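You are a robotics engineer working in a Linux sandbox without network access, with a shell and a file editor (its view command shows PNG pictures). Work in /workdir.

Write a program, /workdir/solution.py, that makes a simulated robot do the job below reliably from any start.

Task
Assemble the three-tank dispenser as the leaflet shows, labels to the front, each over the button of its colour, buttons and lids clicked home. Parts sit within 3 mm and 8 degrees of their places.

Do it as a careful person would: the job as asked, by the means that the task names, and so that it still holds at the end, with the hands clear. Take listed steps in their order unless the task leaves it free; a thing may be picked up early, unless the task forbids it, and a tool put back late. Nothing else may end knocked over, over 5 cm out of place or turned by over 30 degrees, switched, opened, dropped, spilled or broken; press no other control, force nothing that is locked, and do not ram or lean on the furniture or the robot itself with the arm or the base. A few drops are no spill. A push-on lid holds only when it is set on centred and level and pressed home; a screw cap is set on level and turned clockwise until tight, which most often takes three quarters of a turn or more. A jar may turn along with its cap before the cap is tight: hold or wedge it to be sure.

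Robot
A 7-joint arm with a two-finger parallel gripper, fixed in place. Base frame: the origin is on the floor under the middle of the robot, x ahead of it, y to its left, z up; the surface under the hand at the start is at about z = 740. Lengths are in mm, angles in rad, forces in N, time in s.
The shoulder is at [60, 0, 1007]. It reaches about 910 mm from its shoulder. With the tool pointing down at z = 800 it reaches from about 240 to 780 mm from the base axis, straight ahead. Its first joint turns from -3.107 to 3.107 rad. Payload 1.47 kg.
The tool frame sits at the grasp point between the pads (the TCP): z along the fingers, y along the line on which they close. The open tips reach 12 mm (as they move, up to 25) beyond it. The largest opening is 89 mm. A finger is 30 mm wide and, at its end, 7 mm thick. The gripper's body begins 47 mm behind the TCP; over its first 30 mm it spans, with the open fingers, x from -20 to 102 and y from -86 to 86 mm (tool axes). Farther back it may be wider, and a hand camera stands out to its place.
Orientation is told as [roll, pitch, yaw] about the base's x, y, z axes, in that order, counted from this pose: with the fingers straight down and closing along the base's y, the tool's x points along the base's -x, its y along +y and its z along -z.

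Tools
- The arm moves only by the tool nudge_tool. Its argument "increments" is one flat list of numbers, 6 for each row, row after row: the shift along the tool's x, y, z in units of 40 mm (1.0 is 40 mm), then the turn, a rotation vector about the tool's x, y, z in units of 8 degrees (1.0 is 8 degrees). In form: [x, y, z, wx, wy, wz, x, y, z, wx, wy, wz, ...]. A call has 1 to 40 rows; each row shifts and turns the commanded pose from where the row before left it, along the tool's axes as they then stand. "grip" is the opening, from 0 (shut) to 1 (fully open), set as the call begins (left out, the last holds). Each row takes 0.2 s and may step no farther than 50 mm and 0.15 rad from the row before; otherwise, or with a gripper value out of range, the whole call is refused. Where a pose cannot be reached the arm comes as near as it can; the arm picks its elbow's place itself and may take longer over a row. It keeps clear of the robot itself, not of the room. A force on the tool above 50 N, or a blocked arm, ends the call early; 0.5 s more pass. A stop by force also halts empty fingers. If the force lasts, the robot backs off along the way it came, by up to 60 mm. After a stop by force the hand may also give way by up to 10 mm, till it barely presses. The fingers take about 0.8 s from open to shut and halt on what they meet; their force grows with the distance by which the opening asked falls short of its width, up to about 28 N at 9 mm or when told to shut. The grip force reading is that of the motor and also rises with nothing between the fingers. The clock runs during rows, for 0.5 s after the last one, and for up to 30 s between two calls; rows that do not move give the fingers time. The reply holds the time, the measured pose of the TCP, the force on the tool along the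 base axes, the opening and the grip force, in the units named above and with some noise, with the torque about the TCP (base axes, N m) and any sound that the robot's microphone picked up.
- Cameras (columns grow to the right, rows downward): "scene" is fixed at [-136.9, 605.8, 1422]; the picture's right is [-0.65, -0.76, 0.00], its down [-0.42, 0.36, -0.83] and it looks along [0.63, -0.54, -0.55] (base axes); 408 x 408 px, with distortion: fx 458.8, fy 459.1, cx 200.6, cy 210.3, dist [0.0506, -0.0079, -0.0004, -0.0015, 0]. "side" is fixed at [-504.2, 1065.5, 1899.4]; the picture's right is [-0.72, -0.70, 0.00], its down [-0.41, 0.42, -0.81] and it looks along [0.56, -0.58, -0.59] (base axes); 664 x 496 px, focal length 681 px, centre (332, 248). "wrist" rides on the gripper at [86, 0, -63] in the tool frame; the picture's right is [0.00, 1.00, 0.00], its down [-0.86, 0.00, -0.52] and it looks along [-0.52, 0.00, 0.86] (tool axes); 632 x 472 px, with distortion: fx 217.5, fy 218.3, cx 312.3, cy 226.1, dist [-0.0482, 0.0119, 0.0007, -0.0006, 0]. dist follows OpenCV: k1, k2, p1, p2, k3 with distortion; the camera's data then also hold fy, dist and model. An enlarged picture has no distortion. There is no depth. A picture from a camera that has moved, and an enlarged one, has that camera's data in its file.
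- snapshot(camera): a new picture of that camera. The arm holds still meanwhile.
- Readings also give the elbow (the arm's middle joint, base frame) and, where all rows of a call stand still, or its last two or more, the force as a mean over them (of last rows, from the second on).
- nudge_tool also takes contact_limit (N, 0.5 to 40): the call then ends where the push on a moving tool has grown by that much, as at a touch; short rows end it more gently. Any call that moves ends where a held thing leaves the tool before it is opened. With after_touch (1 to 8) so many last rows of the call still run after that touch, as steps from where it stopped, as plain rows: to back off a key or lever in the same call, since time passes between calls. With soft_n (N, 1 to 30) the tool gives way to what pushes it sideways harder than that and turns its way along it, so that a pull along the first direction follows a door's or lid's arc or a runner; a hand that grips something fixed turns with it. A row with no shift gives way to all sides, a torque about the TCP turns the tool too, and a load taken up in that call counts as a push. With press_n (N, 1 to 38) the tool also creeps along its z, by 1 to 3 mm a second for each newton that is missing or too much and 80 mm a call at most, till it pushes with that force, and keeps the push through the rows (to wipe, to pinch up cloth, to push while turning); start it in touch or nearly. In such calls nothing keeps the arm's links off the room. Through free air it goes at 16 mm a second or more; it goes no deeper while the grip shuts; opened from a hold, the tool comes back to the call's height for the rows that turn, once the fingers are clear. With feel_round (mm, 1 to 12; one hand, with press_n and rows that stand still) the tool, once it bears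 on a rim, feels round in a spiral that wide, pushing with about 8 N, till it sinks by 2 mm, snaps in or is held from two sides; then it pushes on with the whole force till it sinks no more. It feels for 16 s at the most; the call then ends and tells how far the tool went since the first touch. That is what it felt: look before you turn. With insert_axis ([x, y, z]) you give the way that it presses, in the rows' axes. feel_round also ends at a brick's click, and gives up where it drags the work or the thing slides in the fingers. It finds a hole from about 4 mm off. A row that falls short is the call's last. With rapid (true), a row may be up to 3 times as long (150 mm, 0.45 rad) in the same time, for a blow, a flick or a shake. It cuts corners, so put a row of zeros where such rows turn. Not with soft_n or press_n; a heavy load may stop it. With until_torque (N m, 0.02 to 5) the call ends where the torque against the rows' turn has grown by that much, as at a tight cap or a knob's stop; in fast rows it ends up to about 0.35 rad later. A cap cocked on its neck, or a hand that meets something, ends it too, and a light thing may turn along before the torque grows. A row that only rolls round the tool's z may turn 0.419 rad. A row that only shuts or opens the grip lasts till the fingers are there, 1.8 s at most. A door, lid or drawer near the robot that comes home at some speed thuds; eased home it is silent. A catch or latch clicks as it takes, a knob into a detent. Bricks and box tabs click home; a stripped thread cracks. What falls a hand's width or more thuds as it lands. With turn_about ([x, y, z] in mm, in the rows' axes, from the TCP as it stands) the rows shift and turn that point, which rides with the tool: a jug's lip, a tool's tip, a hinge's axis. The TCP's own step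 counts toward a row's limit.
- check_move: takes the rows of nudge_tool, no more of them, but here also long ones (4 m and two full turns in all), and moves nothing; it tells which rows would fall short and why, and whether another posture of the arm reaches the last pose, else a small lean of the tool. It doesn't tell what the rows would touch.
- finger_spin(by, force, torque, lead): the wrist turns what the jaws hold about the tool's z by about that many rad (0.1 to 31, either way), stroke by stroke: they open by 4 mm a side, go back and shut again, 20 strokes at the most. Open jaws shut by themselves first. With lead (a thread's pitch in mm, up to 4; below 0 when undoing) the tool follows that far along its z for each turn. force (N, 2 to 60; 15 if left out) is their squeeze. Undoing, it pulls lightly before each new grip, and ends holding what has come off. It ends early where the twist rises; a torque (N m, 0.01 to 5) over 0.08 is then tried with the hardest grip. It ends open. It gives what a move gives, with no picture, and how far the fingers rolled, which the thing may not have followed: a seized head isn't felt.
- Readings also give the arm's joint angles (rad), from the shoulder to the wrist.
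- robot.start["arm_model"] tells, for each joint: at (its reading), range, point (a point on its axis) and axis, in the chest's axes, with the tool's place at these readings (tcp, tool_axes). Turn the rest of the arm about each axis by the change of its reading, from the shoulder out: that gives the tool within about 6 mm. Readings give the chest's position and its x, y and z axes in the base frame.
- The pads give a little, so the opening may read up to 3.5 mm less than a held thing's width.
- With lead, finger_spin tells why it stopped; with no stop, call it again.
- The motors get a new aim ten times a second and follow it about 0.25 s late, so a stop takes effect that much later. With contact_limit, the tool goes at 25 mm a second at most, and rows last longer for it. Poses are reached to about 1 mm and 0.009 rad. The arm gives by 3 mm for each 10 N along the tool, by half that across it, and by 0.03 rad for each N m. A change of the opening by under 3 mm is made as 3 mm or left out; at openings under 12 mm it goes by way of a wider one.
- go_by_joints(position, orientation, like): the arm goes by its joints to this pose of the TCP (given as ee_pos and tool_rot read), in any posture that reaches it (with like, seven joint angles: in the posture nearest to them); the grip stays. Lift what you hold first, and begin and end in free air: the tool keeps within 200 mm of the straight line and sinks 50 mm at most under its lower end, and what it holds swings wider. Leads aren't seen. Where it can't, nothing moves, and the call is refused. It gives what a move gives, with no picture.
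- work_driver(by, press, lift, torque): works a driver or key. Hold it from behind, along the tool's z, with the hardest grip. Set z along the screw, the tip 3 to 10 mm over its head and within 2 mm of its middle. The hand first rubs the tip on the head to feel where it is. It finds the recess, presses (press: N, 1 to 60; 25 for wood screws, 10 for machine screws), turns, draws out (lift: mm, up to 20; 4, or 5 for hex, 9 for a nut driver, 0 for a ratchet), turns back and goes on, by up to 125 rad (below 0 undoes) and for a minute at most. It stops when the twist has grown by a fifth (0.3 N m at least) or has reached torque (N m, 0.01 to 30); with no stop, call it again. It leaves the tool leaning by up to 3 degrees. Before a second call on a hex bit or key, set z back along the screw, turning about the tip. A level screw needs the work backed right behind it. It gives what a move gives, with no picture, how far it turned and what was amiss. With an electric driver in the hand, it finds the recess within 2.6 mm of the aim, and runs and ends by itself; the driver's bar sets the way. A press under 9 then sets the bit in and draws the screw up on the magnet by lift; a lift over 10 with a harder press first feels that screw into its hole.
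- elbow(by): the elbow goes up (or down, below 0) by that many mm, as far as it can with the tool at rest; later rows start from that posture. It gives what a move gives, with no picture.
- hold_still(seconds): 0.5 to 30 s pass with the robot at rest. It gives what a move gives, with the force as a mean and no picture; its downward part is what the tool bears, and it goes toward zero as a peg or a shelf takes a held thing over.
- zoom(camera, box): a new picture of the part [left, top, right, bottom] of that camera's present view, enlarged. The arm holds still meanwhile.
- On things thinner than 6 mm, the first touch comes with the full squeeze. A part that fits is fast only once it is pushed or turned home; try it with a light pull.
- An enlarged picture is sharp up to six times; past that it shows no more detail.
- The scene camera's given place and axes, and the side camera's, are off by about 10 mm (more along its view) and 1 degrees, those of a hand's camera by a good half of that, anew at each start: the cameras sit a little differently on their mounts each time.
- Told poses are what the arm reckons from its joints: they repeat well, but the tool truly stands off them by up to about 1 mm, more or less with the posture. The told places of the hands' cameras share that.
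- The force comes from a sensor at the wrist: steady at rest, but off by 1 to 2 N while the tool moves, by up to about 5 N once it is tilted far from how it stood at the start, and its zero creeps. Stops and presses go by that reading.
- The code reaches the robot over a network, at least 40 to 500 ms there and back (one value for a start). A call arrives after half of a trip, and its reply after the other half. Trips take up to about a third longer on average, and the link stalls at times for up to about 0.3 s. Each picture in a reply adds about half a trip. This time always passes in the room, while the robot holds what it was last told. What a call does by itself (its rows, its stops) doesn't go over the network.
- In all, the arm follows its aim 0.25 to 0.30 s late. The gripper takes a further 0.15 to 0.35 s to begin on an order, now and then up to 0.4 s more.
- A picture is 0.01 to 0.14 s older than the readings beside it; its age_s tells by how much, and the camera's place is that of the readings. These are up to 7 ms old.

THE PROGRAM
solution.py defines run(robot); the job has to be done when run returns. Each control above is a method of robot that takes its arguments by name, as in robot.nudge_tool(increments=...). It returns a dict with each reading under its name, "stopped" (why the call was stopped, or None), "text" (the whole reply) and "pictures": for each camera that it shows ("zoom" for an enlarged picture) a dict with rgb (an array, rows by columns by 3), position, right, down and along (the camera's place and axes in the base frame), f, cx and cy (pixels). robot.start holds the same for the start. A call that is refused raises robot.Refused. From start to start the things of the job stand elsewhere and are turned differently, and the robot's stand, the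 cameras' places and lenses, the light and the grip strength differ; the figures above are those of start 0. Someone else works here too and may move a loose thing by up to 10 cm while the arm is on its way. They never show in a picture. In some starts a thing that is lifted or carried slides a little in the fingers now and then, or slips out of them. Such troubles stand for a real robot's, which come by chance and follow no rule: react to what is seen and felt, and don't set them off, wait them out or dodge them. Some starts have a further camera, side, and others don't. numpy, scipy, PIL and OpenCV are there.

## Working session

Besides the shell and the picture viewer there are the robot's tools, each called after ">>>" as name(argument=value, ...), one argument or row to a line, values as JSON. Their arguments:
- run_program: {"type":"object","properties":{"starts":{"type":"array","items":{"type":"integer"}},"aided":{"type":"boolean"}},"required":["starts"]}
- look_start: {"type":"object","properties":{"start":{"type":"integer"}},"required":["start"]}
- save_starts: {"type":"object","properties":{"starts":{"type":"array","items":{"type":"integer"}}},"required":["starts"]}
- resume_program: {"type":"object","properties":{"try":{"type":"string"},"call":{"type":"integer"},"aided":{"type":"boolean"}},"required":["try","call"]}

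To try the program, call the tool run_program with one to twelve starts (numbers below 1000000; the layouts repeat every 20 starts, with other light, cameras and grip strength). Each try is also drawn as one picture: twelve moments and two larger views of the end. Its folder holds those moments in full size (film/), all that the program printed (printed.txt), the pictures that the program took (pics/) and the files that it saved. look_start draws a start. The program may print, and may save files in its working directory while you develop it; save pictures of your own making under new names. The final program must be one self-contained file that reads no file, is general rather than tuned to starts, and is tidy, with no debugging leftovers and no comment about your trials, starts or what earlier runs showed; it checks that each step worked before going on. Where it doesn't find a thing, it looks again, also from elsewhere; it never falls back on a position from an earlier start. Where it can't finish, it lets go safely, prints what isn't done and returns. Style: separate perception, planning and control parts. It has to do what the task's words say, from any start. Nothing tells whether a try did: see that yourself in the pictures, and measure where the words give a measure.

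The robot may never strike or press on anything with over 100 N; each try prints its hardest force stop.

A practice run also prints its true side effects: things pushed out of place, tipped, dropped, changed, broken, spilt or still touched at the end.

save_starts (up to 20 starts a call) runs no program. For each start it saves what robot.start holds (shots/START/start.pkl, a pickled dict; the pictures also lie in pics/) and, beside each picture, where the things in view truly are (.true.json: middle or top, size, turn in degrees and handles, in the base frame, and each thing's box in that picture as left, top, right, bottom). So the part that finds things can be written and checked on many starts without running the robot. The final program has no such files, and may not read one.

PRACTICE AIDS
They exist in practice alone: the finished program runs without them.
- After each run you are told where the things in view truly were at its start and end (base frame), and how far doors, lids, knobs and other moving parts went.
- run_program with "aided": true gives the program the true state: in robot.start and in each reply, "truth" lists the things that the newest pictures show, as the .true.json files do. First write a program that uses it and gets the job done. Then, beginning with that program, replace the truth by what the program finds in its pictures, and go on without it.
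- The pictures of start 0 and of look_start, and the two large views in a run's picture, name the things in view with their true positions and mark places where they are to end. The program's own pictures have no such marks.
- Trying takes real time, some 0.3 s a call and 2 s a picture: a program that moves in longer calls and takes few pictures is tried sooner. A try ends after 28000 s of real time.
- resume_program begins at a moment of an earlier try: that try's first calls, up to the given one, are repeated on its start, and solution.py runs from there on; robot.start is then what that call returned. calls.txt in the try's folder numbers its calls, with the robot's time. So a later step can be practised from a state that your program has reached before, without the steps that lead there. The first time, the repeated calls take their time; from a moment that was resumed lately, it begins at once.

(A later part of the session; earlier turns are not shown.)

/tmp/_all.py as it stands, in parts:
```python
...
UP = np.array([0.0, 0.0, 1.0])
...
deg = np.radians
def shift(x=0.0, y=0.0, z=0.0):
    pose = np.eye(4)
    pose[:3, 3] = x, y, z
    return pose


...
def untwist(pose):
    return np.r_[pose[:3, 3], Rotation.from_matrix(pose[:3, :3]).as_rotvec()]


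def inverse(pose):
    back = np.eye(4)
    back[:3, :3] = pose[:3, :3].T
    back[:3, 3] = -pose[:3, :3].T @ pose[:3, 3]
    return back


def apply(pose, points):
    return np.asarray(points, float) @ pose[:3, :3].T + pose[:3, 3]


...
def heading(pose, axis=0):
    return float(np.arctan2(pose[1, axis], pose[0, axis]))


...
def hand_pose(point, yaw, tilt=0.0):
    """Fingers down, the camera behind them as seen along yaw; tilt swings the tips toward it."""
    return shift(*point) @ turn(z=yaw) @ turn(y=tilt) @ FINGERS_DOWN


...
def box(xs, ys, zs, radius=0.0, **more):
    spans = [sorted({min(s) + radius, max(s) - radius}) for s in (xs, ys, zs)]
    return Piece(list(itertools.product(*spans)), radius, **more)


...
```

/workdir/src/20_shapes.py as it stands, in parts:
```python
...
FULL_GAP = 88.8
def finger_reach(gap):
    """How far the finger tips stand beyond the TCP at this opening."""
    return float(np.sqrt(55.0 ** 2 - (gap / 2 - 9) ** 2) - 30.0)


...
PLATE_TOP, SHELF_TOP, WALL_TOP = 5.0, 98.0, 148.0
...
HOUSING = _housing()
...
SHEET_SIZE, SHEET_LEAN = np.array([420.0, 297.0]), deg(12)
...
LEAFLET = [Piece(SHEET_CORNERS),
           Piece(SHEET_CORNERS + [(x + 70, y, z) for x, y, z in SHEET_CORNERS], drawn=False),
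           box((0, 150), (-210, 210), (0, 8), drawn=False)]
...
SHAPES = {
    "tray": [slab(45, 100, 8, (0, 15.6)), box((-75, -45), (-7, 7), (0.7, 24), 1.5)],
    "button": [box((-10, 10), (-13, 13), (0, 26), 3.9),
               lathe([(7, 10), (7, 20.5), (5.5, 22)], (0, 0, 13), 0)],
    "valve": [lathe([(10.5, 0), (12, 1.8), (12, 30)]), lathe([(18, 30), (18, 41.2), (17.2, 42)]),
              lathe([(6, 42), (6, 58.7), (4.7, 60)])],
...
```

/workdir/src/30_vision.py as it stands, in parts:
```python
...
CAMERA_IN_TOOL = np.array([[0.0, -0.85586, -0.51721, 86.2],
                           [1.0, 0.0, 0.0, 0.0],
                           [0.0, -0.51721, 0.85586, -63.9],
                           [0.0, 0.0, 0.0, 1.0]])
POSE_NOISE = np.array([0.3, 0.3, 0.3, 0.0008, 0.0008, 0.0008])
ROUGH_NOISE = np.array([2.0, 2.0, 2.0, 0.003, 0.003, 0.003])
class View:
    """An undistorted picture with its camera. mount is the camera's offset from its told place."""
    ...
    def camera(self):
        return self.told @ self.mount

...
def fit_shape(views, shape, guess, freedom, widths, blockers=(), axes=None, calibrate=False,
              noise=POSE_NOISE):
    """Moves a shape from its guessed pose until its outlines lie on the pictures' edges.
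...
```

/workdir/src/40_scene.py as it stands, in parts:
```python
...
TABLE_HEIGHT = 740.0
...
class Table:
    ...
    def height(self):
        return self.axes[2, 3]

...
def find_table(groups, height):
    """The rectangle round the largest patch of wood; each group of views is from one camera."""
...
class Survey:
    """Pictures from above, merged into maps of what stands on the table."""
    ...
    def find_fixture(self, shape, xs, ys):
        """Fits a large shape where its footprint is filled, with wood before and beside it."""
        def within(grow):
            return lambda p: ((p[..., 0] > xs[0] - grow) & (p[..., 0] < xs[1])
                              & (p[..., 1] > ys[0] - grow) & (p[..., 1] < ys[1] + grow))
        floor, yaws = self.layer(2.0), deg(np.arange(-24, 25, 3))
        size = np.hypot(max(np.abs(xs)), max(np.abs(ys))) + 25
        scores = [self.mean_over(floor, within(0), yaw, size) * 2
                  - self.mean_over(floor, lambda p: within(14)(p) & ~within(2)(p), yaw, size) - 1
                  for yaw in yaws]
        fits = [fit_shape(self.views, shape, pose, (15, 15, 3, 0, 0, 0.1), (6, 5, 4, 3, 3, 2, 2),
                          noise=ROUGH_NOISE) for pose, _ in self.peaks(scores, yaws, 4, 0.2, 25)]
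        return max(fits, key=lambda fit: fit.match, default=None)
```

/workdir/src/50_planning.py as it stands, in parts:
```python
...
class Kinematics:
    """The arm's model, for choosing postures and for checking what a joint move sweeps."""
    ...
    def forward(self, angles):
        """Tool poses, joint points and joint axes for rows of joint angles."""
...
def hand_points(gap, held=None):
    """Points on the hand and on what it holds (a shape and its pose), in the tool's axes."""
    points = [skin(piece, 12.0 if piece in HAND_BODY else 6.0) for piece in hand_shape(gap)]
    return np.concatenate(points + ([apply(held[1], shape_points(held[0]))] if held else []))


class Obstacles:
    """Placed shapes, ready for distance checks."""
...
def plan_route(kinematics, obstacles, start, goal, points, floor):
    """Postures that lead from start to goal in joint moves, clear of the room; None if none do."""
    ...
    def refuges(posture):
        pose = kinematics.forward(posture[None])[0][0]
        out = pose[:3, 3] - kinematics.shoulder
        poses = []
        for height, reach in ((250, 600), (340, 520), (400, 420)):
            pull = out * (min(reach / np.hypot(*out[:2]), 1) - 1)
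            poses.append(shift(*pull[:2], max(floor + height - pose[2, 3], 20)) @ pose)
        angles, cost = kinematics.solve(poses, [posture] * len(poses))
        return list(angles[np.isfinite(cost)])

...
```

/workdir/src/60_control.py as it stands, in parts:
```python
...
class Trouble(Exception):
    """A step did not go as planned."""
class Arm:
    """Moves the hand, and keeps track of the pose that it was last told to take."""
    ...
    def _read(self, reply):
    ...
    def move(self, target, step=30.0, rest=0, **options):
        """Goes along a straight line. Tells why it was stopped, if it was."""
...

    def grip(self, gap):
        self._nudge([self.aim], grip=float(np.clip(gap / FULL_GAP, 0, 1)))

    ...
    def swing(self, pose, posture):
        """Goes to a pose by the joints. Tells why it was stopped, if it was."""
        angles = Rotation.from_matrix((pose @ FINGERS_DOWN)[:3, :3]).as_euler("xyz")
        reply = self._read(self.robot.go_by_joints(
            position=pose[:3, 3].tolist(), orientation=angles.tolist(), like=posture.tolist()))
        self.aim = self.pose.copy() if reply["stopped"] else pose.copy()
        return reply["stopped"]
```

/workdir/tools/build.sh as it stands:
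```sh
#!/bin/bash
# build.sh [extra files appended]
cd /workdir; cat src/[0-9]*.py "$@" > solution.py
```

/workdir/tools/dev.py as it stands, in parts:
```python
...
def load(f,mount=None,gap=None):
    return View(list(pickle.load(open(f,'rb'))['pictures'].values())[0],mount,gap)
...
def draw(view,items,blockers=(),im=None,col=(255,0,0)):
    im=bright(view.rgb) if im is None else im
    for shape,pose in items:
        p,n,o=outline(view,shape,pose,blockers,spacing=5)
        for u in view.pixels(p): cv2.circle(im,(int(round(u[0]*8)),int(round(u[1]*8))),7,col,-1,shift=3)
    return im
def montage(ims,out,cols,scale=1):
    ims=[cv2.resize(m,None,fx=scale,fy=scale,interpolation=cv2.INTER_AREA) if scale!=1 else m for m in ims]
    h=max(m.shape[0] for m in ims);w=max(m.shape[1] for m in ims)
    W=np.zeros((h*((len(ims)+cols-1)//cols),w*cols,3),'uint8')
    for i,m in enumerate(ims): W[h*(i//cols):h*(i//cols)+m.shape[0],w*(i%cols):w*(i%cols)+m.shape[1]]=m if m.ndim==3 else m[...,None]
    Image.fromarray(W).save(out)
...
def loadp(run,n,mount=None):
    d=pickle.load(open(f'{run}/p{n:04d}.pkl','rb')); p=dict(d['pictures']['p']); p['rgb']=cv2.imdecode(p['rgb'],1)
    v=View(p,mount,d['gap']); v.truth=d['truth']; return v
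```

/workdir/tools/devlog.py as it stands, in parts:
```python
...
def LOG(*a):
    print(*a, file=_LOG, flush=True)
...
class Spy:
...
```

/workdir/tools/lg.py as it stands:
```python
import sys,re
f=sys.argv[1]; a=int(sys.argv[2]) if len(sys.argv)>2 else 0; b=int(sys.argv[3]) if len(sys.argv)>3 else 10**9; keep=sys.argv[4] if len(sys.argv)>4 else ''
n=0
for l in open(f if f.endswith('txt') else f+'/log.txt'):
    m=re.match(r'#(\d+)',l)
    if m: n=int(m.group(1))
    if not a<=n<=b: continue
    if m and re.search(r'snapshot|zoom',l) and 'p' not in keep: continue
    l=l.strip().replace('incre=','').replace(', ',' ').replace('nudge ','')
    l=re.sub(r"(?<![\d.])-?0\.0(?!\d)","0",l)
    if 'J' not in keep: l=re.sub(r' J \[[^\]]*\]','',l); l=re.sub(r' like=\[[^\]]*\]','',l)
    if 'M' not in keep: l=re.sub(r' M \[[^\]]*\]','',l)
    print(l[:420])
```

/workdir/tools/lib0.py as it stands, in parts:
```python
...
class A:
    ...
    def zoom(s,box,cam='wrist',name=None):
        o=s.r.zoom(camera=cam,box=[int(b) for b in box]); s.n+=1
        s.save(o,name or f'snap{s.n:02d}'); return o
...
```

View /workdir/view/a.png

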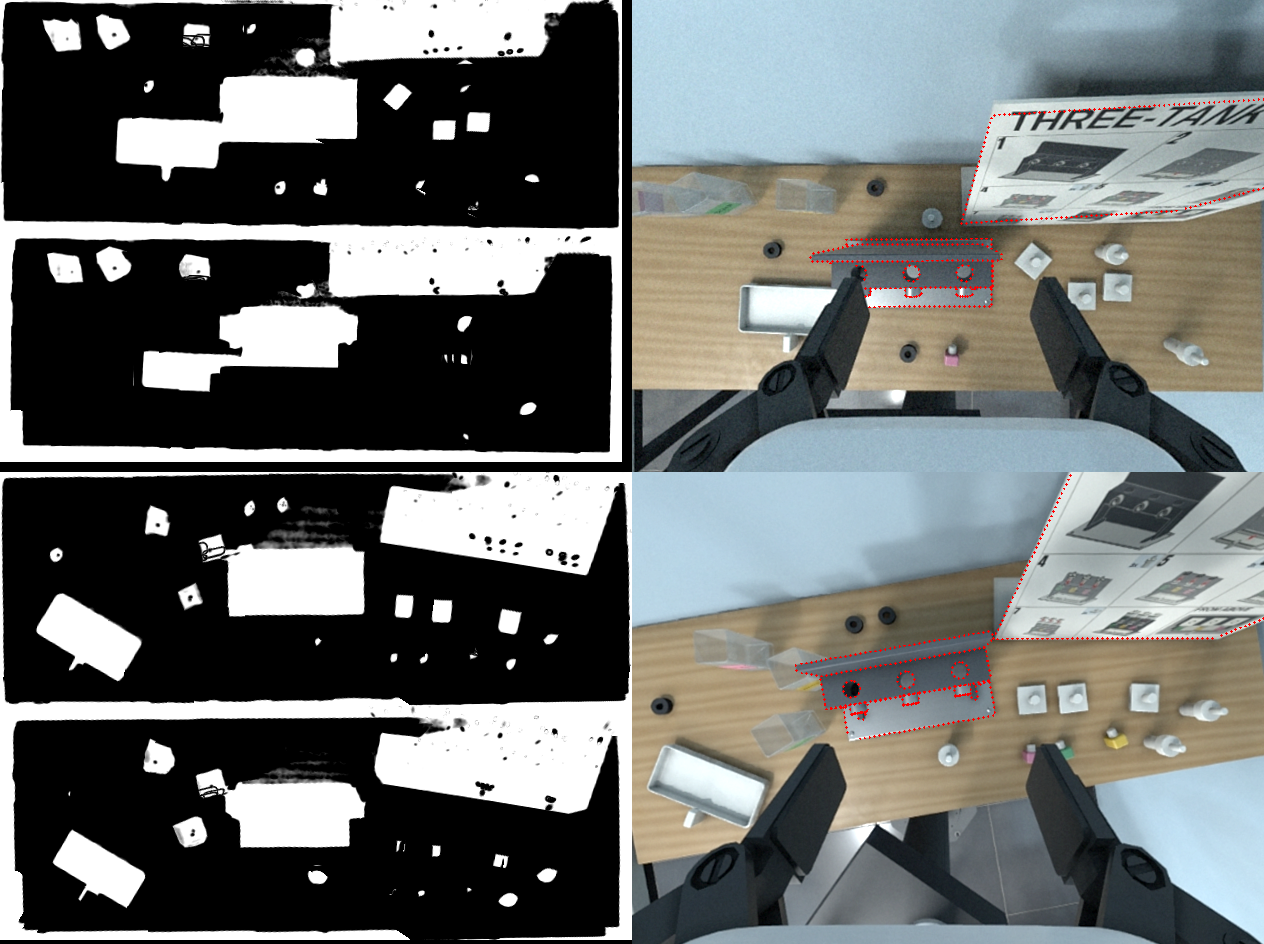

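```bash
cd /workdir; cat >> src/40_scene.py <<'EOF'


@dataclass(eq=False)
class Thing:
    kind: str
    pose: np.ndarray
    hue: float = 0.0

    @property
    def placed(self):
        return SHAPES[self.kind], self.pose


@dataclass
class Scene:
    """What is known of the room."""
    table: Table
    housing: np.ndarray = None
    leaflet: np.ndarray = None
    loose: list = field(default_factory=list)
    fitted: list = field(default_factory=list)

    def built(self):
        return [(HOUSING, self.housing)] + [thing.placed for thing in self.fitted]

    def fixtures(self):
        """What the hand has to keep off. Whatever lies behind or beside the table counts as wall."""
        (front, right), (back, left) = self.table.low, self.table.high
        room = [box(xs, ys, (-50, 1500)) for xs, ys in (
            ((back + 10, back + 500), (right - 500, left + 500)),
            ((-500, back + 10), (right - 500, right - 10)), ((-500, back + 10), (left + 60, left + 500)))]
        if self.leaflet is None:
            return [(room, self.table.axes), self.layer(SHEET_SIZE[1] + 10)]
        return [(room, self.table.axes), (LEAFLET, self.leaflet), *self.built()]

    def layer(self, height):
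        """A block that covers the table up to this height."""
        return [box(*zip(self.table.low, self.table.high), (-50, height))], self.table.axes
EOF
cat >> src/50_planning.py <<'EOF'


def viewpoint(target, distance, yaw, tilt):
    """The hand's pose from which the camera looks at the target from this far."""
    pose = hand_pose((0, 0, 0), yaw, tilt)
    return shift(*(target - apply(pose @ CAMERA_IN_TOOL, (0, 0, distance)))) @ pose


def overhead_views(table, shoulder, x, y):
    """Poses for looking straight down on a place of the table, the nearest first."""
    poses = []
    for pull in (0, 0.1, 0.2, 0.3):
        place = apply(table.axes, (x, y, 0))
        out = (place - shoulder) * (1, 1, 0)
        place += out * (max(410 / np.linalg.norm(out), 1) * (1 - pull) - 1 if not pull else
                        pull * (500 / np.linalg.norm(out) - 1) * 2.5)
        poses.append(viewpoint(place, 455, heading(table.axes) + np.pi, deg(31)))
    return poses
EOF
python3 - <<'EOF'
s=open('/workdir/src/50_planning.py').read()
a=s.index("    poses = []\n    for pull in")
s=s[:a]+'''    place = apply(table.axes, (x, y, 0))
    out = (place - shoulder) * (1, 1, 0)
    reach = np.linalg.norm(out)
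    return [viewpoint(place + out * (radius / reach - 1), 455, heading(table.axes) + np.pi, deg(31))
            for radius in np.linspace(max(reach, 410), 520, 4)]
'''
open('/workdir/src/50_planning.py','w').write(s)
EOF
cat >> src/60_control.py <<'EOF'


class Camera:
    """Takes the wrist camera's pictures. All of its views share one mount."""

    def __init__(self, arm):
        self.arm, self.mount = arm, np.eye(4)
        self.lens = arm.robot.start["pictures"]["wrist"]
        self.size = np.array(self.lens["rgb"].shape[1::-1])

    def whole(self):
        reply = self.arm.robot.snapshot(camera="wrist")
        return View(reply["pictures"]["wrist"], self.mount, self.arm.gap)

    def part(self, middle, times):
        half = self.size / 2 / np.clip(times, 1, 6)
        middle = np.clip(middle, half, self.size - half)
        corners = np.r_[middle - half, middle + half].round().astype(int)
        reply = self.arm.robot.zoom(camera="wrist", box=corners.tolist())
        return View(reply["pictures"]["zoom"], self.mount, self.arm.gap)

    def halves(self):
        """Two enlarged pictures of what the gripper leaves in sight."""
        return [self.part(self.size * (x, 0.37), 2) for x in (0.26, 0.74)]

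    def close(self, points, margin=8.0):
        """An enlarged picture that holds these points, with a margin in mm."""
        local = apply(inverse(self.arm.pose @ CAMERA_IN_TOOL @ self.mount), points)
        depth = local[:, 2:].clip(40)
        flat = (local[:, :2] / depth).clip(-1.5, 1.5)
        flat *= 1 + self.lens["dist"][0] * (flat ** 2).sum(1, keepdims=True)
        low, high = (flat - margin / depth).min(0), (flat + margin / depth).max(0)
        middle = (low + high) / 2 * self.lens["f"] + (self.lens["cx"], self.lens["cy"])
        return self.part(middle, (self.size / (high - low) / self.lens["f"]).min())
EOF
cat > src/70_job.py <<'EOF'
# ======================================================================================
# The job
# ======================================================================================

TALLEST_PART = 95.0


class Worker:
    """Moves the hand through the room and keeps the scene up to date."""

    def __init__(self, robot):
        self.arm, self.kinematics = Arm(robot), Kinematics(robot.start)
        self.camera = Camera(self.arm)
        groups = [[View(picture, gap=self.arm.gap if name == "wrist" else None)]
                  for name, picture in robot.start["pictures"].items()]
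        self.scene = Scene(find_table(groups, TABLE_HEIGHT))
        self.held = None

    def points(self):
        return hand_points(self.arm.gap, self.held and self.held.placed)

    def rise(self, height=TALLEST_PART + 35):
        """Lifts the hand until it, and what it holds, are this far over the table."""
        lack = self.scene.table.height + height - apply(self.arm.pose, self.points())[:, 2].min()
        if lack > 5:
            self.arm.move(shift(z=lack) @ self.arm.aim)

    def travel(self, pose, posture=None):
        """Goes to a pose in free air, round whatever is in the way."""
        if posture is None:
            postures, cost = self.kinematics.postures([pose], self.arm.angles)
            if not np.isfinite(cost[0]):
                raise Trouble("a pose is out of reach")
            posture = postures[0]
        self.rise()
        obstacles = Obstacles(self.scene.fixtures() + [self.scene.layer(TALLEST_PART)])
        route = plan_route(self.kinematics, obstacles, self.arm.angles, posture, self.points(),
                           self.scene.table.height)
        if route is None:
            raise Trouble("there is no clear way")
        for stop, angles in zip([*self.kinematics.forward(np.array(route))[0][:-1], pose], route):
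            if self.arm.swing(stop, angles):
                raise Trouble("the arm was stopped on its way")

    def visit(self, poses):
        """Goes to the first of these poses that can be reached."""
        for pose in poses:
            try:
                self.travel(pose)
                return True
            except Trouble:
                continue
        return False

    def overhead(self, places):
        views = []
        for x, y in places:
            if self.visit(overhead_views(self.scene.table, self.kinematics.shoulder, x, y)):
                views += self.camera.halves()
        return views

    def front_row(self, inset=140.0):
        table = self.scene.table
        ys = np.linspace(table.low[1] + 190, table.high[1] - 190, 5)
        side = apply(inverse(table.axes), self.arm.pose[:3, 3])[1] > ys.mean()
        return [(table.low[0] + inset, y) for y in (ys[::-1] if side else ys)]

    def back_row(self, inset=100.0):
        table = self.scene.table
        ys = apply(inverse(table.axes), self.scene.housing[:3, 3])[1] + np.array([-130, 30, 220])
        side = apply(inverse(table.axes), self.arm.pose[:3, 3])[1] > ys.mean()
        return [(table.high[0] - inset, y) for y in (ys[::-1] if side else ys)]

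    def find_fixtures(self):
        """Finds the table's edges, the housing and the leaflet; gives the views that show them."""
        self.rise(SHEET_SIZE[1] + 40)
        views = []
        for inset in (140.0, 60.0, 220.0):
            views += self.overhead(self.front_row(inset))
            self.scene.table = find_table([views], self.scene.table.height)
            survey = Survey(views, self.scene.table)
            housing, leaflet = survey.find_housing(), survey.find_leaflet()
            if housing and leaflet:
                self.scene.housing, self.scene.leaflet = housing.pose, leaflet.pose
                return views
        raise Trouble("the housing and the leaflet were not found")

    def calibrate(self, views):
        """Finds the camera's mount and the housing's pose from several sides and by a touch."""
        scene, views = self.scene, list(views)
        corners = np.concatenate([piece.points for piece in HOUSING])

        def refit(freedom, widths, noise):
            fit = fit_shape(views, HOUSING, scene.housing, freedom, widths, calibrate=True, noise=noise)
            scene.housing = fit.pose
            return fit

        for y, yaw, tilt in ((0, 100, 5), (-30, -80, 5), (50, 0, -12), (-40, 0, 5)):
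            target = apply(scene.housing, (-10, y, 80))
            if self.visit(viewpoint(target, far, heading(scene.housing) + deg(yaw), deg(tilt))
                          for far in (290, 350, 420)):
                views.append(self.camera.close(apply(scene.housing, corners), 15))
        refit((10, 10, 6, 0, 0, 0.03), (6, 5, 4, 3, 3, 2, 2, 1.5, 1), ROUGH_NOISE)
        over = scene.housing @ hand_pose((0, 40, SHELF_TOP + finger_reach(0)), 0)
        self.travel(shift(z=70) @ over)
        self.arm.grip(0)
        self.arm.move(shift(z=16) @ over)
        if not self.arm.touch(-32 * UP):
            raise Trouble("the housing is not where it was seen")
        scene.housing = shift(z=self.arm.pose[2, 3] - over[2, 3]) @ scene.housing
        scene.table.axes[2, 3] = scene.housing[2, 3]
        self.arm.move(shift(z=70) @ self.arm.pose)
        self.arm.grip(FULL_GAP)
        return refit((5, 5, 0, 0, 0, 0.01), (2, 1.5, 1, 1, 0.7, 0.7, 0.5, 0.5), POSE_NOISE)
EOF
python3 - <<'EOF'
s=open('/workdir/src/60_control.py').read()
s=s.replace('''    def grip(self, gap):''','''    def touch(self, way, limit=4.0):
        """Feels its way until it meets something, and leans on it lightly. False if it meets nothing."""
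        if not self.move(shift(*way) @ self.aim, step=4.0, contact_limit=limit):
            return False
        self.move(shift(*way * 2 / np.linalg.norm(way)) @ self.aim, rest=2)
        return True

    def grip(self, gap):''')
s=s.replace('''        reply = self._read(self.robot.go_by_joints(
            position=pose[:3, 3].tolist(), orientation=angles.tolist(), like=posture.tolist()))
''','''        try:
            reply = self._read(self.robot.go_by_joints(
                position=pose[:3, 3].tolist(), orientation=angles.tolist(), like=posture.tolist()))
        except self.robot.Refused as refusal:
            return str(refusal)
''')
open('/workdir/src/60_control.py','w').write(s)
s=open('/workdir/src/40_scene.py').read()
s=s.replace('''        return max(fits, key=lambda fit: fit.match, default=None)
''','''        return max((fit for fit in fits if fit.match > 0.4), key=lambda fit: fit.match, default=None)

    def find_housing(self):
        return self.find_fixture(HOUSING, (-84.6, 45.4), (-140, 140))

    def find_leaflet(self):
        return self.find_fixture(LEAFLET, (0, 60), SHEET_SIZE[0] / 2 * np.array([-1, 1]))
''')
open('/workdir/src/40_scene.py','w').write(s)
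EOF
cat > tools/x2.py <<'EOF'
def run(robot):
    robot=Spy(robot); w=Worker(robot); t0=_time.time()
    views=w.find_fixtures(); LOG('table',w.scene.table.low,w.scene.table.high,'H',w.scene.housing[:3,3],'L',w.scene.leaflet[:3,3],_time.time()-t0)
    LOG('MARK back'); views+=w.overhead(w.back_row())
    LOG('MARK calib'); f=w.calibrate(views); LOG('fit',f.pose[:3,3],np.degrees(heading(f.pose)),f.match,f.spread,'mount',untwist(w.camera.mount)*[1,1,1,57,57,57],_time.time()-t0)
    _pickle.dump((w.camera.mount,w.scene.housing,w.scene.leaflet),open('cal.pkl','wb'))
EOF
tools/build.sh tools/devlog.py tools/x2.py
```

```text
(no output)
```

>>> run_program(
  starts=[1,7,9,12],
  aided=true,
)

```text
start 1: the program ran to its end; ended at 62 s after 41 calls; force stops 0; side effects: none; picture: runs/013_start1/film.png
truly, at the start (base frame, mm): drip tray middle [465.0, 166.0, 752.0], turned -123.0 degrees; valve middle [486.0, -112.0, 770.0], turned 154.0 degrees; seal ring middle [740.0, 1.0, 744.0], turned 137.0 degrees; green label tank middle [661.0, 223.0, 785.0], turned -108.0 degrees; valve middle [619.0, -279.0, 770.0], turned 161.0 degrees; seal ring middle [729.0, 81.0, 744.0], turned 6.0 degrees; yellow label tank middle [618.0, 123.0, 785.0], turned -77.0 degrees; valve middle [678.0, -90.0, 770.0], turned -132.0 degrees; seal ring middle [523.0, 344.0, 744.0], turned -175.0 degrees; pink label tank middle [596.0, 339.0, 785.0], turned 62.0 degrees; green push button middle [465.0, -384.0, 753.0], turned -86.0 degrees; tank lid middle [498.0, -238.0, 752.0], turned -98.0 degrees; yellow push button middle [388.0, -316.0, 753.0], turned -85.0 degrees; tank lid middle [529.0, -337.0, 752.0], turned -104.0 degrees; pink push button middle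 [428.0, -257.0, 753.0], turned -66.0 degrees; tank lid middle [559.0, -420.0, 752.0], turned -118.0 degrees
truly, at the end (base frame, mm): drip tray middle [465.0, 166.0, 752.0], turned -123.0 degrees; valve middle [486.0, -112.0, 770.0], turned 154.0 degrees; seal ring middle [740.0, 1.0, 744.0], turned 137.0 degrees; green label tank middle [661.0, 223.0, 785.0], turned -108.0 degrees; valve middle [619.0, -279.0, 770.0], turned 161.0 degrees; seal ring middle [729.0, 81.0, 744.0], turned 6.0 degrees; yellow label tank middle [618.0, 123.0, 785.0], turned -77.0 degrees; valve middle [678.0, -90.0, 770.0], turned -132.0 degrees; seal ring middle [523.0, 344.0, 744.0], turned -175.0 degrees; pink label tank middle [596.0, 339.0, 785.0], turned 62.0 degrees; green push button middle [465.0, -384.0, 753.0], turned -86.0 degrees; tank lid middle [498.0, -238.0, 752.0], turned -98.0 degrees; yellow push button middle [388.0, -316.0, 753.0], turned -85.0 degrees; tank lid middle [529.0, -337.0, 752.0], turned -104.0 degrees; pink push button middle [428.0, -257.0, 753.0], turned -66.0 degrees; tank lid middle [559.0, -420.0, 752.0], turned -118.0 degrees

start 7: the program ran to its end; ended at 66 s after 40 calls; force stops 0; side effects: none; picture: runs/013_start7/film.png
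truly, at the start (base frame, mm): drip tray middle [74.0, 513.0, 752.0], turned -76.0 degrees; valve middle [719.0, -133.0, 770.0], turned 161.0 degrees; seal ring middle [488.0, 470.0, 744.0], turned 170.0 degrees; green label tank middle [280.0, 431.0, 785.0], turned -23.0 degrees; valve middle [397.0, 190.0, 770.0], turned -152.0 degrees; yellow label tank middle [376.0, 469.0, 785.0], turned -31.0 degrees; valve middle [630.0, -113.0, 770.0], turned -118.0 degrees; seal ring middle [155.0, 677.0, 744.0], turned -31.0 degrees; pink label tank middle [337.0, 581.0, 785.0], turned -51.0 degrees; green push button middle [521.0, 20.0, 753.0], turned -33.0 degrees; tank lid middle [565.0, 118.0, 752.0], turned -50.0 degrees; yellow push button middle [595.0, -45.0, 753.0], turned -29.0 degrees; tank lid middle [611.0, 57.0, 752.0], turned -48.0 degrees; pink push button middle [483.0, 63.0, 753.0], turned -53.0 degrees; tank lid middle [688.0, -51.0, 752.0], turned -57.0 degrees
truly, at the end (base frame, mm): drip tray middle [74.0, 513.0, 752.0], turned -76.0 degrees; valve middle [719.0, -133.0, 770.0], turned 161.0 degrees; seal ring middle [488.0, 470.0, 744.0], turned 170.0 degrees; green label tank middle [280.0, 431.0, 785.0], turned -23.0 degrees; valve middle [397.0, 190.0, 770.0], turned -152.0 degrees; yellow label tank middle [376.0, 469.0, 785.0], turned -31.0 degrees; valve middle [630.0, -113.0, 770.0], turned -118.0 degrees; seal ring middle [155.0, 677.0, 744.0], turned -31.0 degrees; pink label tank middle [337.0, 581.0, 785.0], turned -51.0 degrees; green push button middle [521.0, 20.0, 753.0], turned -33.0 degrees; tank lid middle [565.0, 118.0, 752.0], turned -50.0 degrees; yellow push button middle [595.0, -45.0, 753.0], turned -29.0 degrees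; tank lid middle [611.0, 57.0, 752.0], turned -48.0 degrees; pink push button middle [483.0, 63.0, 753.0], turned -53.0 degrees; tank lid middle [688.0, -51.0, 752.0], turned -57.0 degrees; dispenser leaflet middle [786.0, 101.0, 888.0], turned -55.0 degrees

start 9: the program ran to its end; ended at 56 s after 40 calls; force stops 0; side effects: none; picture: runs/013_start9/film.png
truly, at the start (base frame, mm): drip tray middle [530.0, 338.0, 752.0], turned 85.0 degrees; valve middle [764.0, -1.0, 770.0], turned -168.0 degrees; seal ring middle [507.0, 31.0, 744.0], turned 121.0 degrees; green label tank middle [585.0, 163.0, 785.0], turned -91.0 degrees; valve middle [628.0, -205.0, 770.0], turned -150.0 degrees; seal ring middle [735.0, 126.0, 744.0], turned 165.0 degrees; yellow label tank middle [667.0, 208.0, 785.0], turned 69.0 degrees; valve middle [518.0, -477.0, 770.0], turned -65.0 degrees; seal ring middle [775.0, 285.0, 744.0], turned 179.0 degrees; pink label tank middle [680.0, 439.0, 785.0], turned 87.0 degrees; green push button middle [474.0, -258.0, 753.0], turned -89.0 degrees; tank lid middle [520.0, -107.0, 752.0], turned -79.0 degrees; yellow push button middle [442.0, -333.0, 753.0], turned -75.0 degrees; tank lid middle [552.0, -275.0, 752.0], turned -97.0 degrees; pink push button middle [471.0, -210.0, 753.0], turned -80.0 degrees; tank lid middle [546.0, -398.0, 752.0], turned -46.0 degrees
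truly, at the end (base frame, mm): drip tray middle [530.0, 338.0, 752.0], turned 85.0 degrees; valve middle [764.0, -1.0, 770.0], turned -168.0 degrees; seal ring middle [507.0, 31.0, 744.0], turned 121.0 degrees; green label tank middle [585.0, 163.0, 785.0], turned -91.0 degrees; valve middle [628.0, -205.0, 770.0], turned -150.0 degrees; seal ring middle [735.0, 126.0, 744.0], turned 165.0 degrees; yellow label tank middle [667.0, 208.0, 785.0], turned 69.0 degrees; valve middle [518.0, -477.0, 770.0], turned -65.0 degrees; seal ring middle [775.0, 285.0, 744.0], turned 179.0 degrees; pink label tank middle [680.0, 439.0, 785.0], turned 87.0 degrees; green push button middle [474.0, -258.0, 753.0], turned -89.0 degrees; tank lid middle [520.0, -107.0, 752.0], turned -79.0 degrees; yellow push button middle [442.0, -333.0, 753.0], turned -75.0 degrees; tank lid middle [552.0, -275.0, 752.0], turned -97.0 degrees; pink push button middle [471.0, -210.0, 753.0], turned -80.0 degrees; tank lid middle [546.0, -398.0, 752.0], turned -46.0 degrees

start 12: the program ran to its end; ended at 57 s after 39 calls; force stops 0; side effects: none; picture: runs/013_start12/film.png
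truly, at the start (base frame, mm): drip tray middle [463.0, 167.0, 752.0], turned -92.0 degrees; valve middle [699.0, -180.0, 770.0], turned 148.0 degrees; seal ring middle [471.0, -193.0, 744.0], turned 100.0 degrees; green label tank middle [597.0, 206.0, 785.0], turned -93.0 degrees; valve middle [455.0, -257.0, 770.0], turned -26.0 degrees; seal ring middle [633.0, 110.0, 744.0], turned 23.0 degrees; yellow label tank middle [646.0, 29.0, 785.0], turned -108.0 degrees; valve middle [429.0, -623.0, 770.0], turned -117.0 degrees; seal ring middle [461.0, -6.0, 744.0], turned 45.0 degrees; pink label tank middle [578.0, 330.0, 785.0], turned -118.0 degrees; green push button middle [413.0, -419.0, 753.0], turned -86.0 degrees; tank lid middle [553.0, -359.0, 752.0], turned -124.0 degrees; yellow push button middle [400.0, -529.0, 753.0], turned -100.0 degrees; tank lid middle [504.0, -454.0, 752.0], turned -100.0 degrees; pink push button middle [396.0, -306.0, 753.0], turned -110.0 degrees; tank lid middle [486.0, -549.0, 752.0], turned -116.0 degrees
truly, at the end (base frame, mm): drip tray middle [463.0, 167.0, 752.0], turned -92.0 degrees; valve middle [699.0, -180.0, 770.0], turned 148.0 degrees; seal ring middle [471.0, -193.0, 744.0], turned 100.0 degrees; green label tank middle [597.0, 206.0, 785.0], turned -93.0 degrees; valve middle [455.0, -257.0, 770.0], turned -26.0 degrees; seal ring middle [633.0, 110.0, 744.0], turned 23.0 degrees; yellow label tank middle [646.0, 29.0, 785.0], turned -108.0 degrees; valve middle [429.0, -623.0, 770.0], turned -117.0 degrees; seal ring middle [461.0, -6.0, 744.0], turned 45.0 degrees; pink label tank middle [578.0, 330.0, 785.0], turned -118.0 degrees; green push button middle [413.0, -419.0, 753.0], turned -86.0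 degrees; tank lid middle [553.0, -359.0, 752.0], turned -124.0 degrees; yellow push button middle [400.0, -529.0, 753.0], turned -100.0 degrees; tank lid middle [504.0, -454.0, 752.0], turned -100.0 degrees; pink push button middle [396.0, -306.0, 753.0], turned -110.0 degrees; tank lid middle [486.0, -549.0, 752.0], turned -116.0 degrees
```

```bash
cd /workdir; for s in 1 7 9 12; do grep -E "^table|^fit|REFUSED" runs/013_start$s/log.txt | cut -c1-260; grep -c go_by runs/013_start$s/log.txt; done; python3 tools/lg.py runs/013_start9 0 50 J | sed -E 's/ F \[.*gap [0-9.]+ [0-9.]+//; s/orien=\[[^]]*\]//' | cut -c1-220
```

```text
table [ 337.26 -705.73] [775.64 525.58] H [591.39 -51.39 729.08] L [ 653.5  -419.16  736.54] 20.04026484489441
fit [594.3  -50.15 740.04] -0.022996641262477302 0.24455449048781278 [0.15 0.16 0.   0.   0.   0.  ] mount [ 2.27  3.8  -1.43  0.85 -0.41 -0.23] 47.81278729438782
14
table [ 299.61 -769.57] [758.24 492.27] H [463.46 319.88 746.69] L [742.75  76.26 741.74] 18.805468559265137
fit [463.23 314.76 739.94] 45.02107155677833 0.7387718672484663 [0.13 0.14 0.   0.   0.   0.  ] mount [ 3.85  3.03  6.57 -0.18  0.   -0.14] 50.890239238739014
14
table [ 396.97 -674.97] [851.01 587.05] H [650.67  -7.58 746.02] L [ 711.81 -427.76  744.79] 17.915738821029663
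fit [650.56  -4.91 739.84] 0.05895145752676456 0.7112694692401248 [0.14 0.14 0.   0.   0.   0.  ] mount [-3.01  0.66  6.73  0.05  0.07  0.03] 44.803638219833374
14
table [ 349.24 -810.33] [795.38 432.05] H [ 603.05 -151.55  735.41] L [ 639.75 -457.41  737.11] 17.97420644760132
fit [ 601.42 -154.9   740.74] 0.06590172499290504 0.7121906219840833 [0.14 0.14 0.   0.   0.   0.  ] mount [ 4.28  0.94 -5.94 -0.13 -0.12 -0.28] 46.449108600616455
13
#1 go_by posit=[410.37 -231.67 1140.0]  like=[-0.41 -0.32 -0.25 1.92 0.16 1.37 0.86] -> 3.2 [410.3 -231.4 1140.2] [-15.9 -4.9 92.8] J [-0.42 -0.32 -0.24 1.92 0.17 1.38 0.86]
#2 go_by posit=[457.18 -489.01 1095.83]  like=[-1.46 0.32 0.53 1.46 0.32 1.11 -1.08] -> 6.3 [457.0 -489.1 1096.1] [0 30.8 179.9] J [-1.42 0.32 0.48 1.45 0.33 1.12 -1.09]
#5 go_by posit=[457.17 -266.51 1095.83]  like=[-0.15 -0.37 -0.5 2.18 0.19 0.86 -0.74] -> 9.2 [456.7 -266.2 1095.3] [-0.1 30.9 179.8] J [-0.15 -0.37 -0.49 2.18 0.19 0.87 -0.74]
#8 go_by posit=[457.17 -44.01 1095.83]  like=[-0.05 -0.68 -0.08 2.47 0.02 0.81 -0.13] -> 11.5 [457.0 -43.8 1095.5] [0.1 30.9 -179.9] J [-0.04 -0.68 -0.08 2.47 0.01 0.81 -0.12]
#11 go_by posit=[457.16 178.49 1095.83]  like=[0.14 -0.54 0.32 2.34 -0.09 0.83 0.5] -> 13.6 [456.8 178.8 1095.3] [0.2 30.9 179.9] J [0.13 -0.54 0.33 2.34 -0.09 0.83 0.51]
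#14 go_by posit=[457.15 400.99 1095.83]  like=[1.0 0.03 -0.06 1.79 -0.5 1.04 1.13] -> 16.2 [457.3 401.5 1095.7] [0.1 30.9 -179.7] J [0.87 0.03 0.08 1.78 -0.5 1.04 1.13]
table [ 396.97 -674.97] [851.01 587.05] H [650.67  -7.58 746.02] L [ 711.81 -427.76  744.79] 17.915738821029663
MARK back
#17 go_by posit=[711.2 212.41 1095.83]  like=[0.56 0.35 -0.25 1.43 -0.13 0.86 0.41] -> 20.8 [711.5 213.3 1096.8] [-0.4 30.8 179.7] J [0.53 0.35 -0.21 1.42 -0.13 0.87 0.42]
#20 go_by posit=[711.19 22.41 1095.83]  like=[0.06 0.2 -0.03 1.64 -0.02 0.76 0.05] -> 22.9 [711.0 22.1 1096.1] [0 30.9 -179.8] J [0.06 0.2 -0.03 1.64 -0.02 0.77 0.04]
#23 go_by posit=[711.18 -137.59 1095.83]  like=[-0.38 0.26 0.17 1.56 0.11 0.8 -0.29] -> 24.8 [711.5 -137.7 1096.3] [0.2 30.9 -180.0] J [-0.37 0.26 0.15 1.56 0.11 0.81 -0.29]
MARK calib
#26 go_by posit=[648.95 -54.35 1015.18]  like=[0.01 0.39 -0.09 1.4 -0.05 1.33 1.34] -> 28.1 [648.7 -54.8 1015.2] [-0.2 5.2 100.0] J [-0.03 0.38 -0.04 1.41 -0.08 1.32 1.35]
#28 go_by posit=[632.42 9.17 1015.18]  like=[-0.08 0.35 0.08 1.45 0.06 1.36 -1.77] -> 32.7 [631.9 9.1 1015.4] [0.1 5.0 -80.0] J [-0.11 0.35 0.12 1.46 0.05 1.36 -1.76]
#30 go_by posit=[539.93 42.35 993.03]  like=[1.43 -0.4 -1.2 2.14 -0.5 0.99 -2.68] -> 35.6 [539.7 43.2 992.7] [0 -12.0 0] J [1.41 -0.38 -1.19 2.14 -0.48 0.98 -2.69]
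#32 go_by posit=[593.21 -47.62 1015.18]  like=[0.82 0.56 -1.23 1.52 0.49 1.52 2.72] -> 42.8 [593.1 -47.4 1014.6] [0 5.0 0.1] J [0.83 0.58 -1.25 1.52 0.51 1.52 2.71]
#34 go_by posit=[649.54 35.23 934.18]  like=[0.88 0.77 -1.18 1.52 0.72 1.34 2.78] -> 45.2 [649.3 35.1 934.3] [-0.1 0.4 -0.1] J [0.86 0.75 -1.15 1.51 0.69 1.34 2.79]
#35 [0 0 0 0 0 0 1] grip=0 -> 47.7 [649.7 35.2 934.3] [0.1 0.2 -0.1] J [0.87 0.75 -1.15 1.52 0.7 1.33 2.79]
#36 [0 0 54.0 0 0 0 2] -> 48.8 [649.2 34.6 879.6] [0.1 0.2 -0.1] J [0.86 0.8 -1.09 1.6 0.75 1.22 2.76]
#37 [0 0 32.0 0 0 0 9] conta=4.0 -> 51.0 [649.8 35.4 862.2] [0.1 0.2 -0.1] J [0.85 0.82 -1.07 1.61 0.77 1.18 2.75] stopped in row 7: the force on the tool changed by as much as was aske
#38 [0 0 2.0 0 0 0 3] -> 52.2 [650.0 35.4 862.1] [0.1 0.1 -0.1] J [0.85 0.82 -1.07 1.61 0.77 1.18 2.75]
#39 [0 0.1 -71.9 0 -0.1 0 3] -> 53.5 [649.4 35.4 932.2] [0.1 -0.1 0] J [0.86 0.74 -1.13 1.53 0.68 1.31 2.8]
#40 [0 0 0 0 0 0 1] grip=1.0 -> 55.4 [649.6 35.3 932.1] [0.1 0 0] J [0.86 0.74 -1.13 1.53 0.68 1.31 2.8]
fit [650.56  -4.91 739.84] 0.05895145752676456 0.7112694692401248 [0.14 0.14 0.   0.   0.   0.  ] mount [-3.01  0.66  6.73  0.05  0.07  0.03] 44.803638219833374
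```

```bash
cd /workdir; cat >> tools/dev.py <<'EOF'
import re
def zooms(run,a=0,b=10**9):
    z=[int(re.match(r'#(\d+)',l).group(1)) for l in open(run+'/log.txt') if re.match(r'#\d+ (zoom|snapshot)',l)]
    return [n for n in z if a<=n<=b]
EOF
cat > /tmp/a.py <<'EOF'
import sys; sys.path.insert(0,'/workdir/tools')
from dev import *
r='runs/013_start1'; m,H,L=pickle.load(open(r+'/cal.pkl','rb')); z=zooms(r); print(z)
V=[loadp(r,n,m) for n in z]
montage([draw(V[k],[(HOUSING,H),(LEAFLET,L)]) for k in (4,5,12,13,16,18)],'view/a.png',3,0.8)
EOF
python3 /tmp/a.py
```

```text
[3, 4, 6, 7, 9, 10, 12, 13, 16, 17, 19, 20, 22, 23, 25, 26, 28, 30, 32, 34]
```

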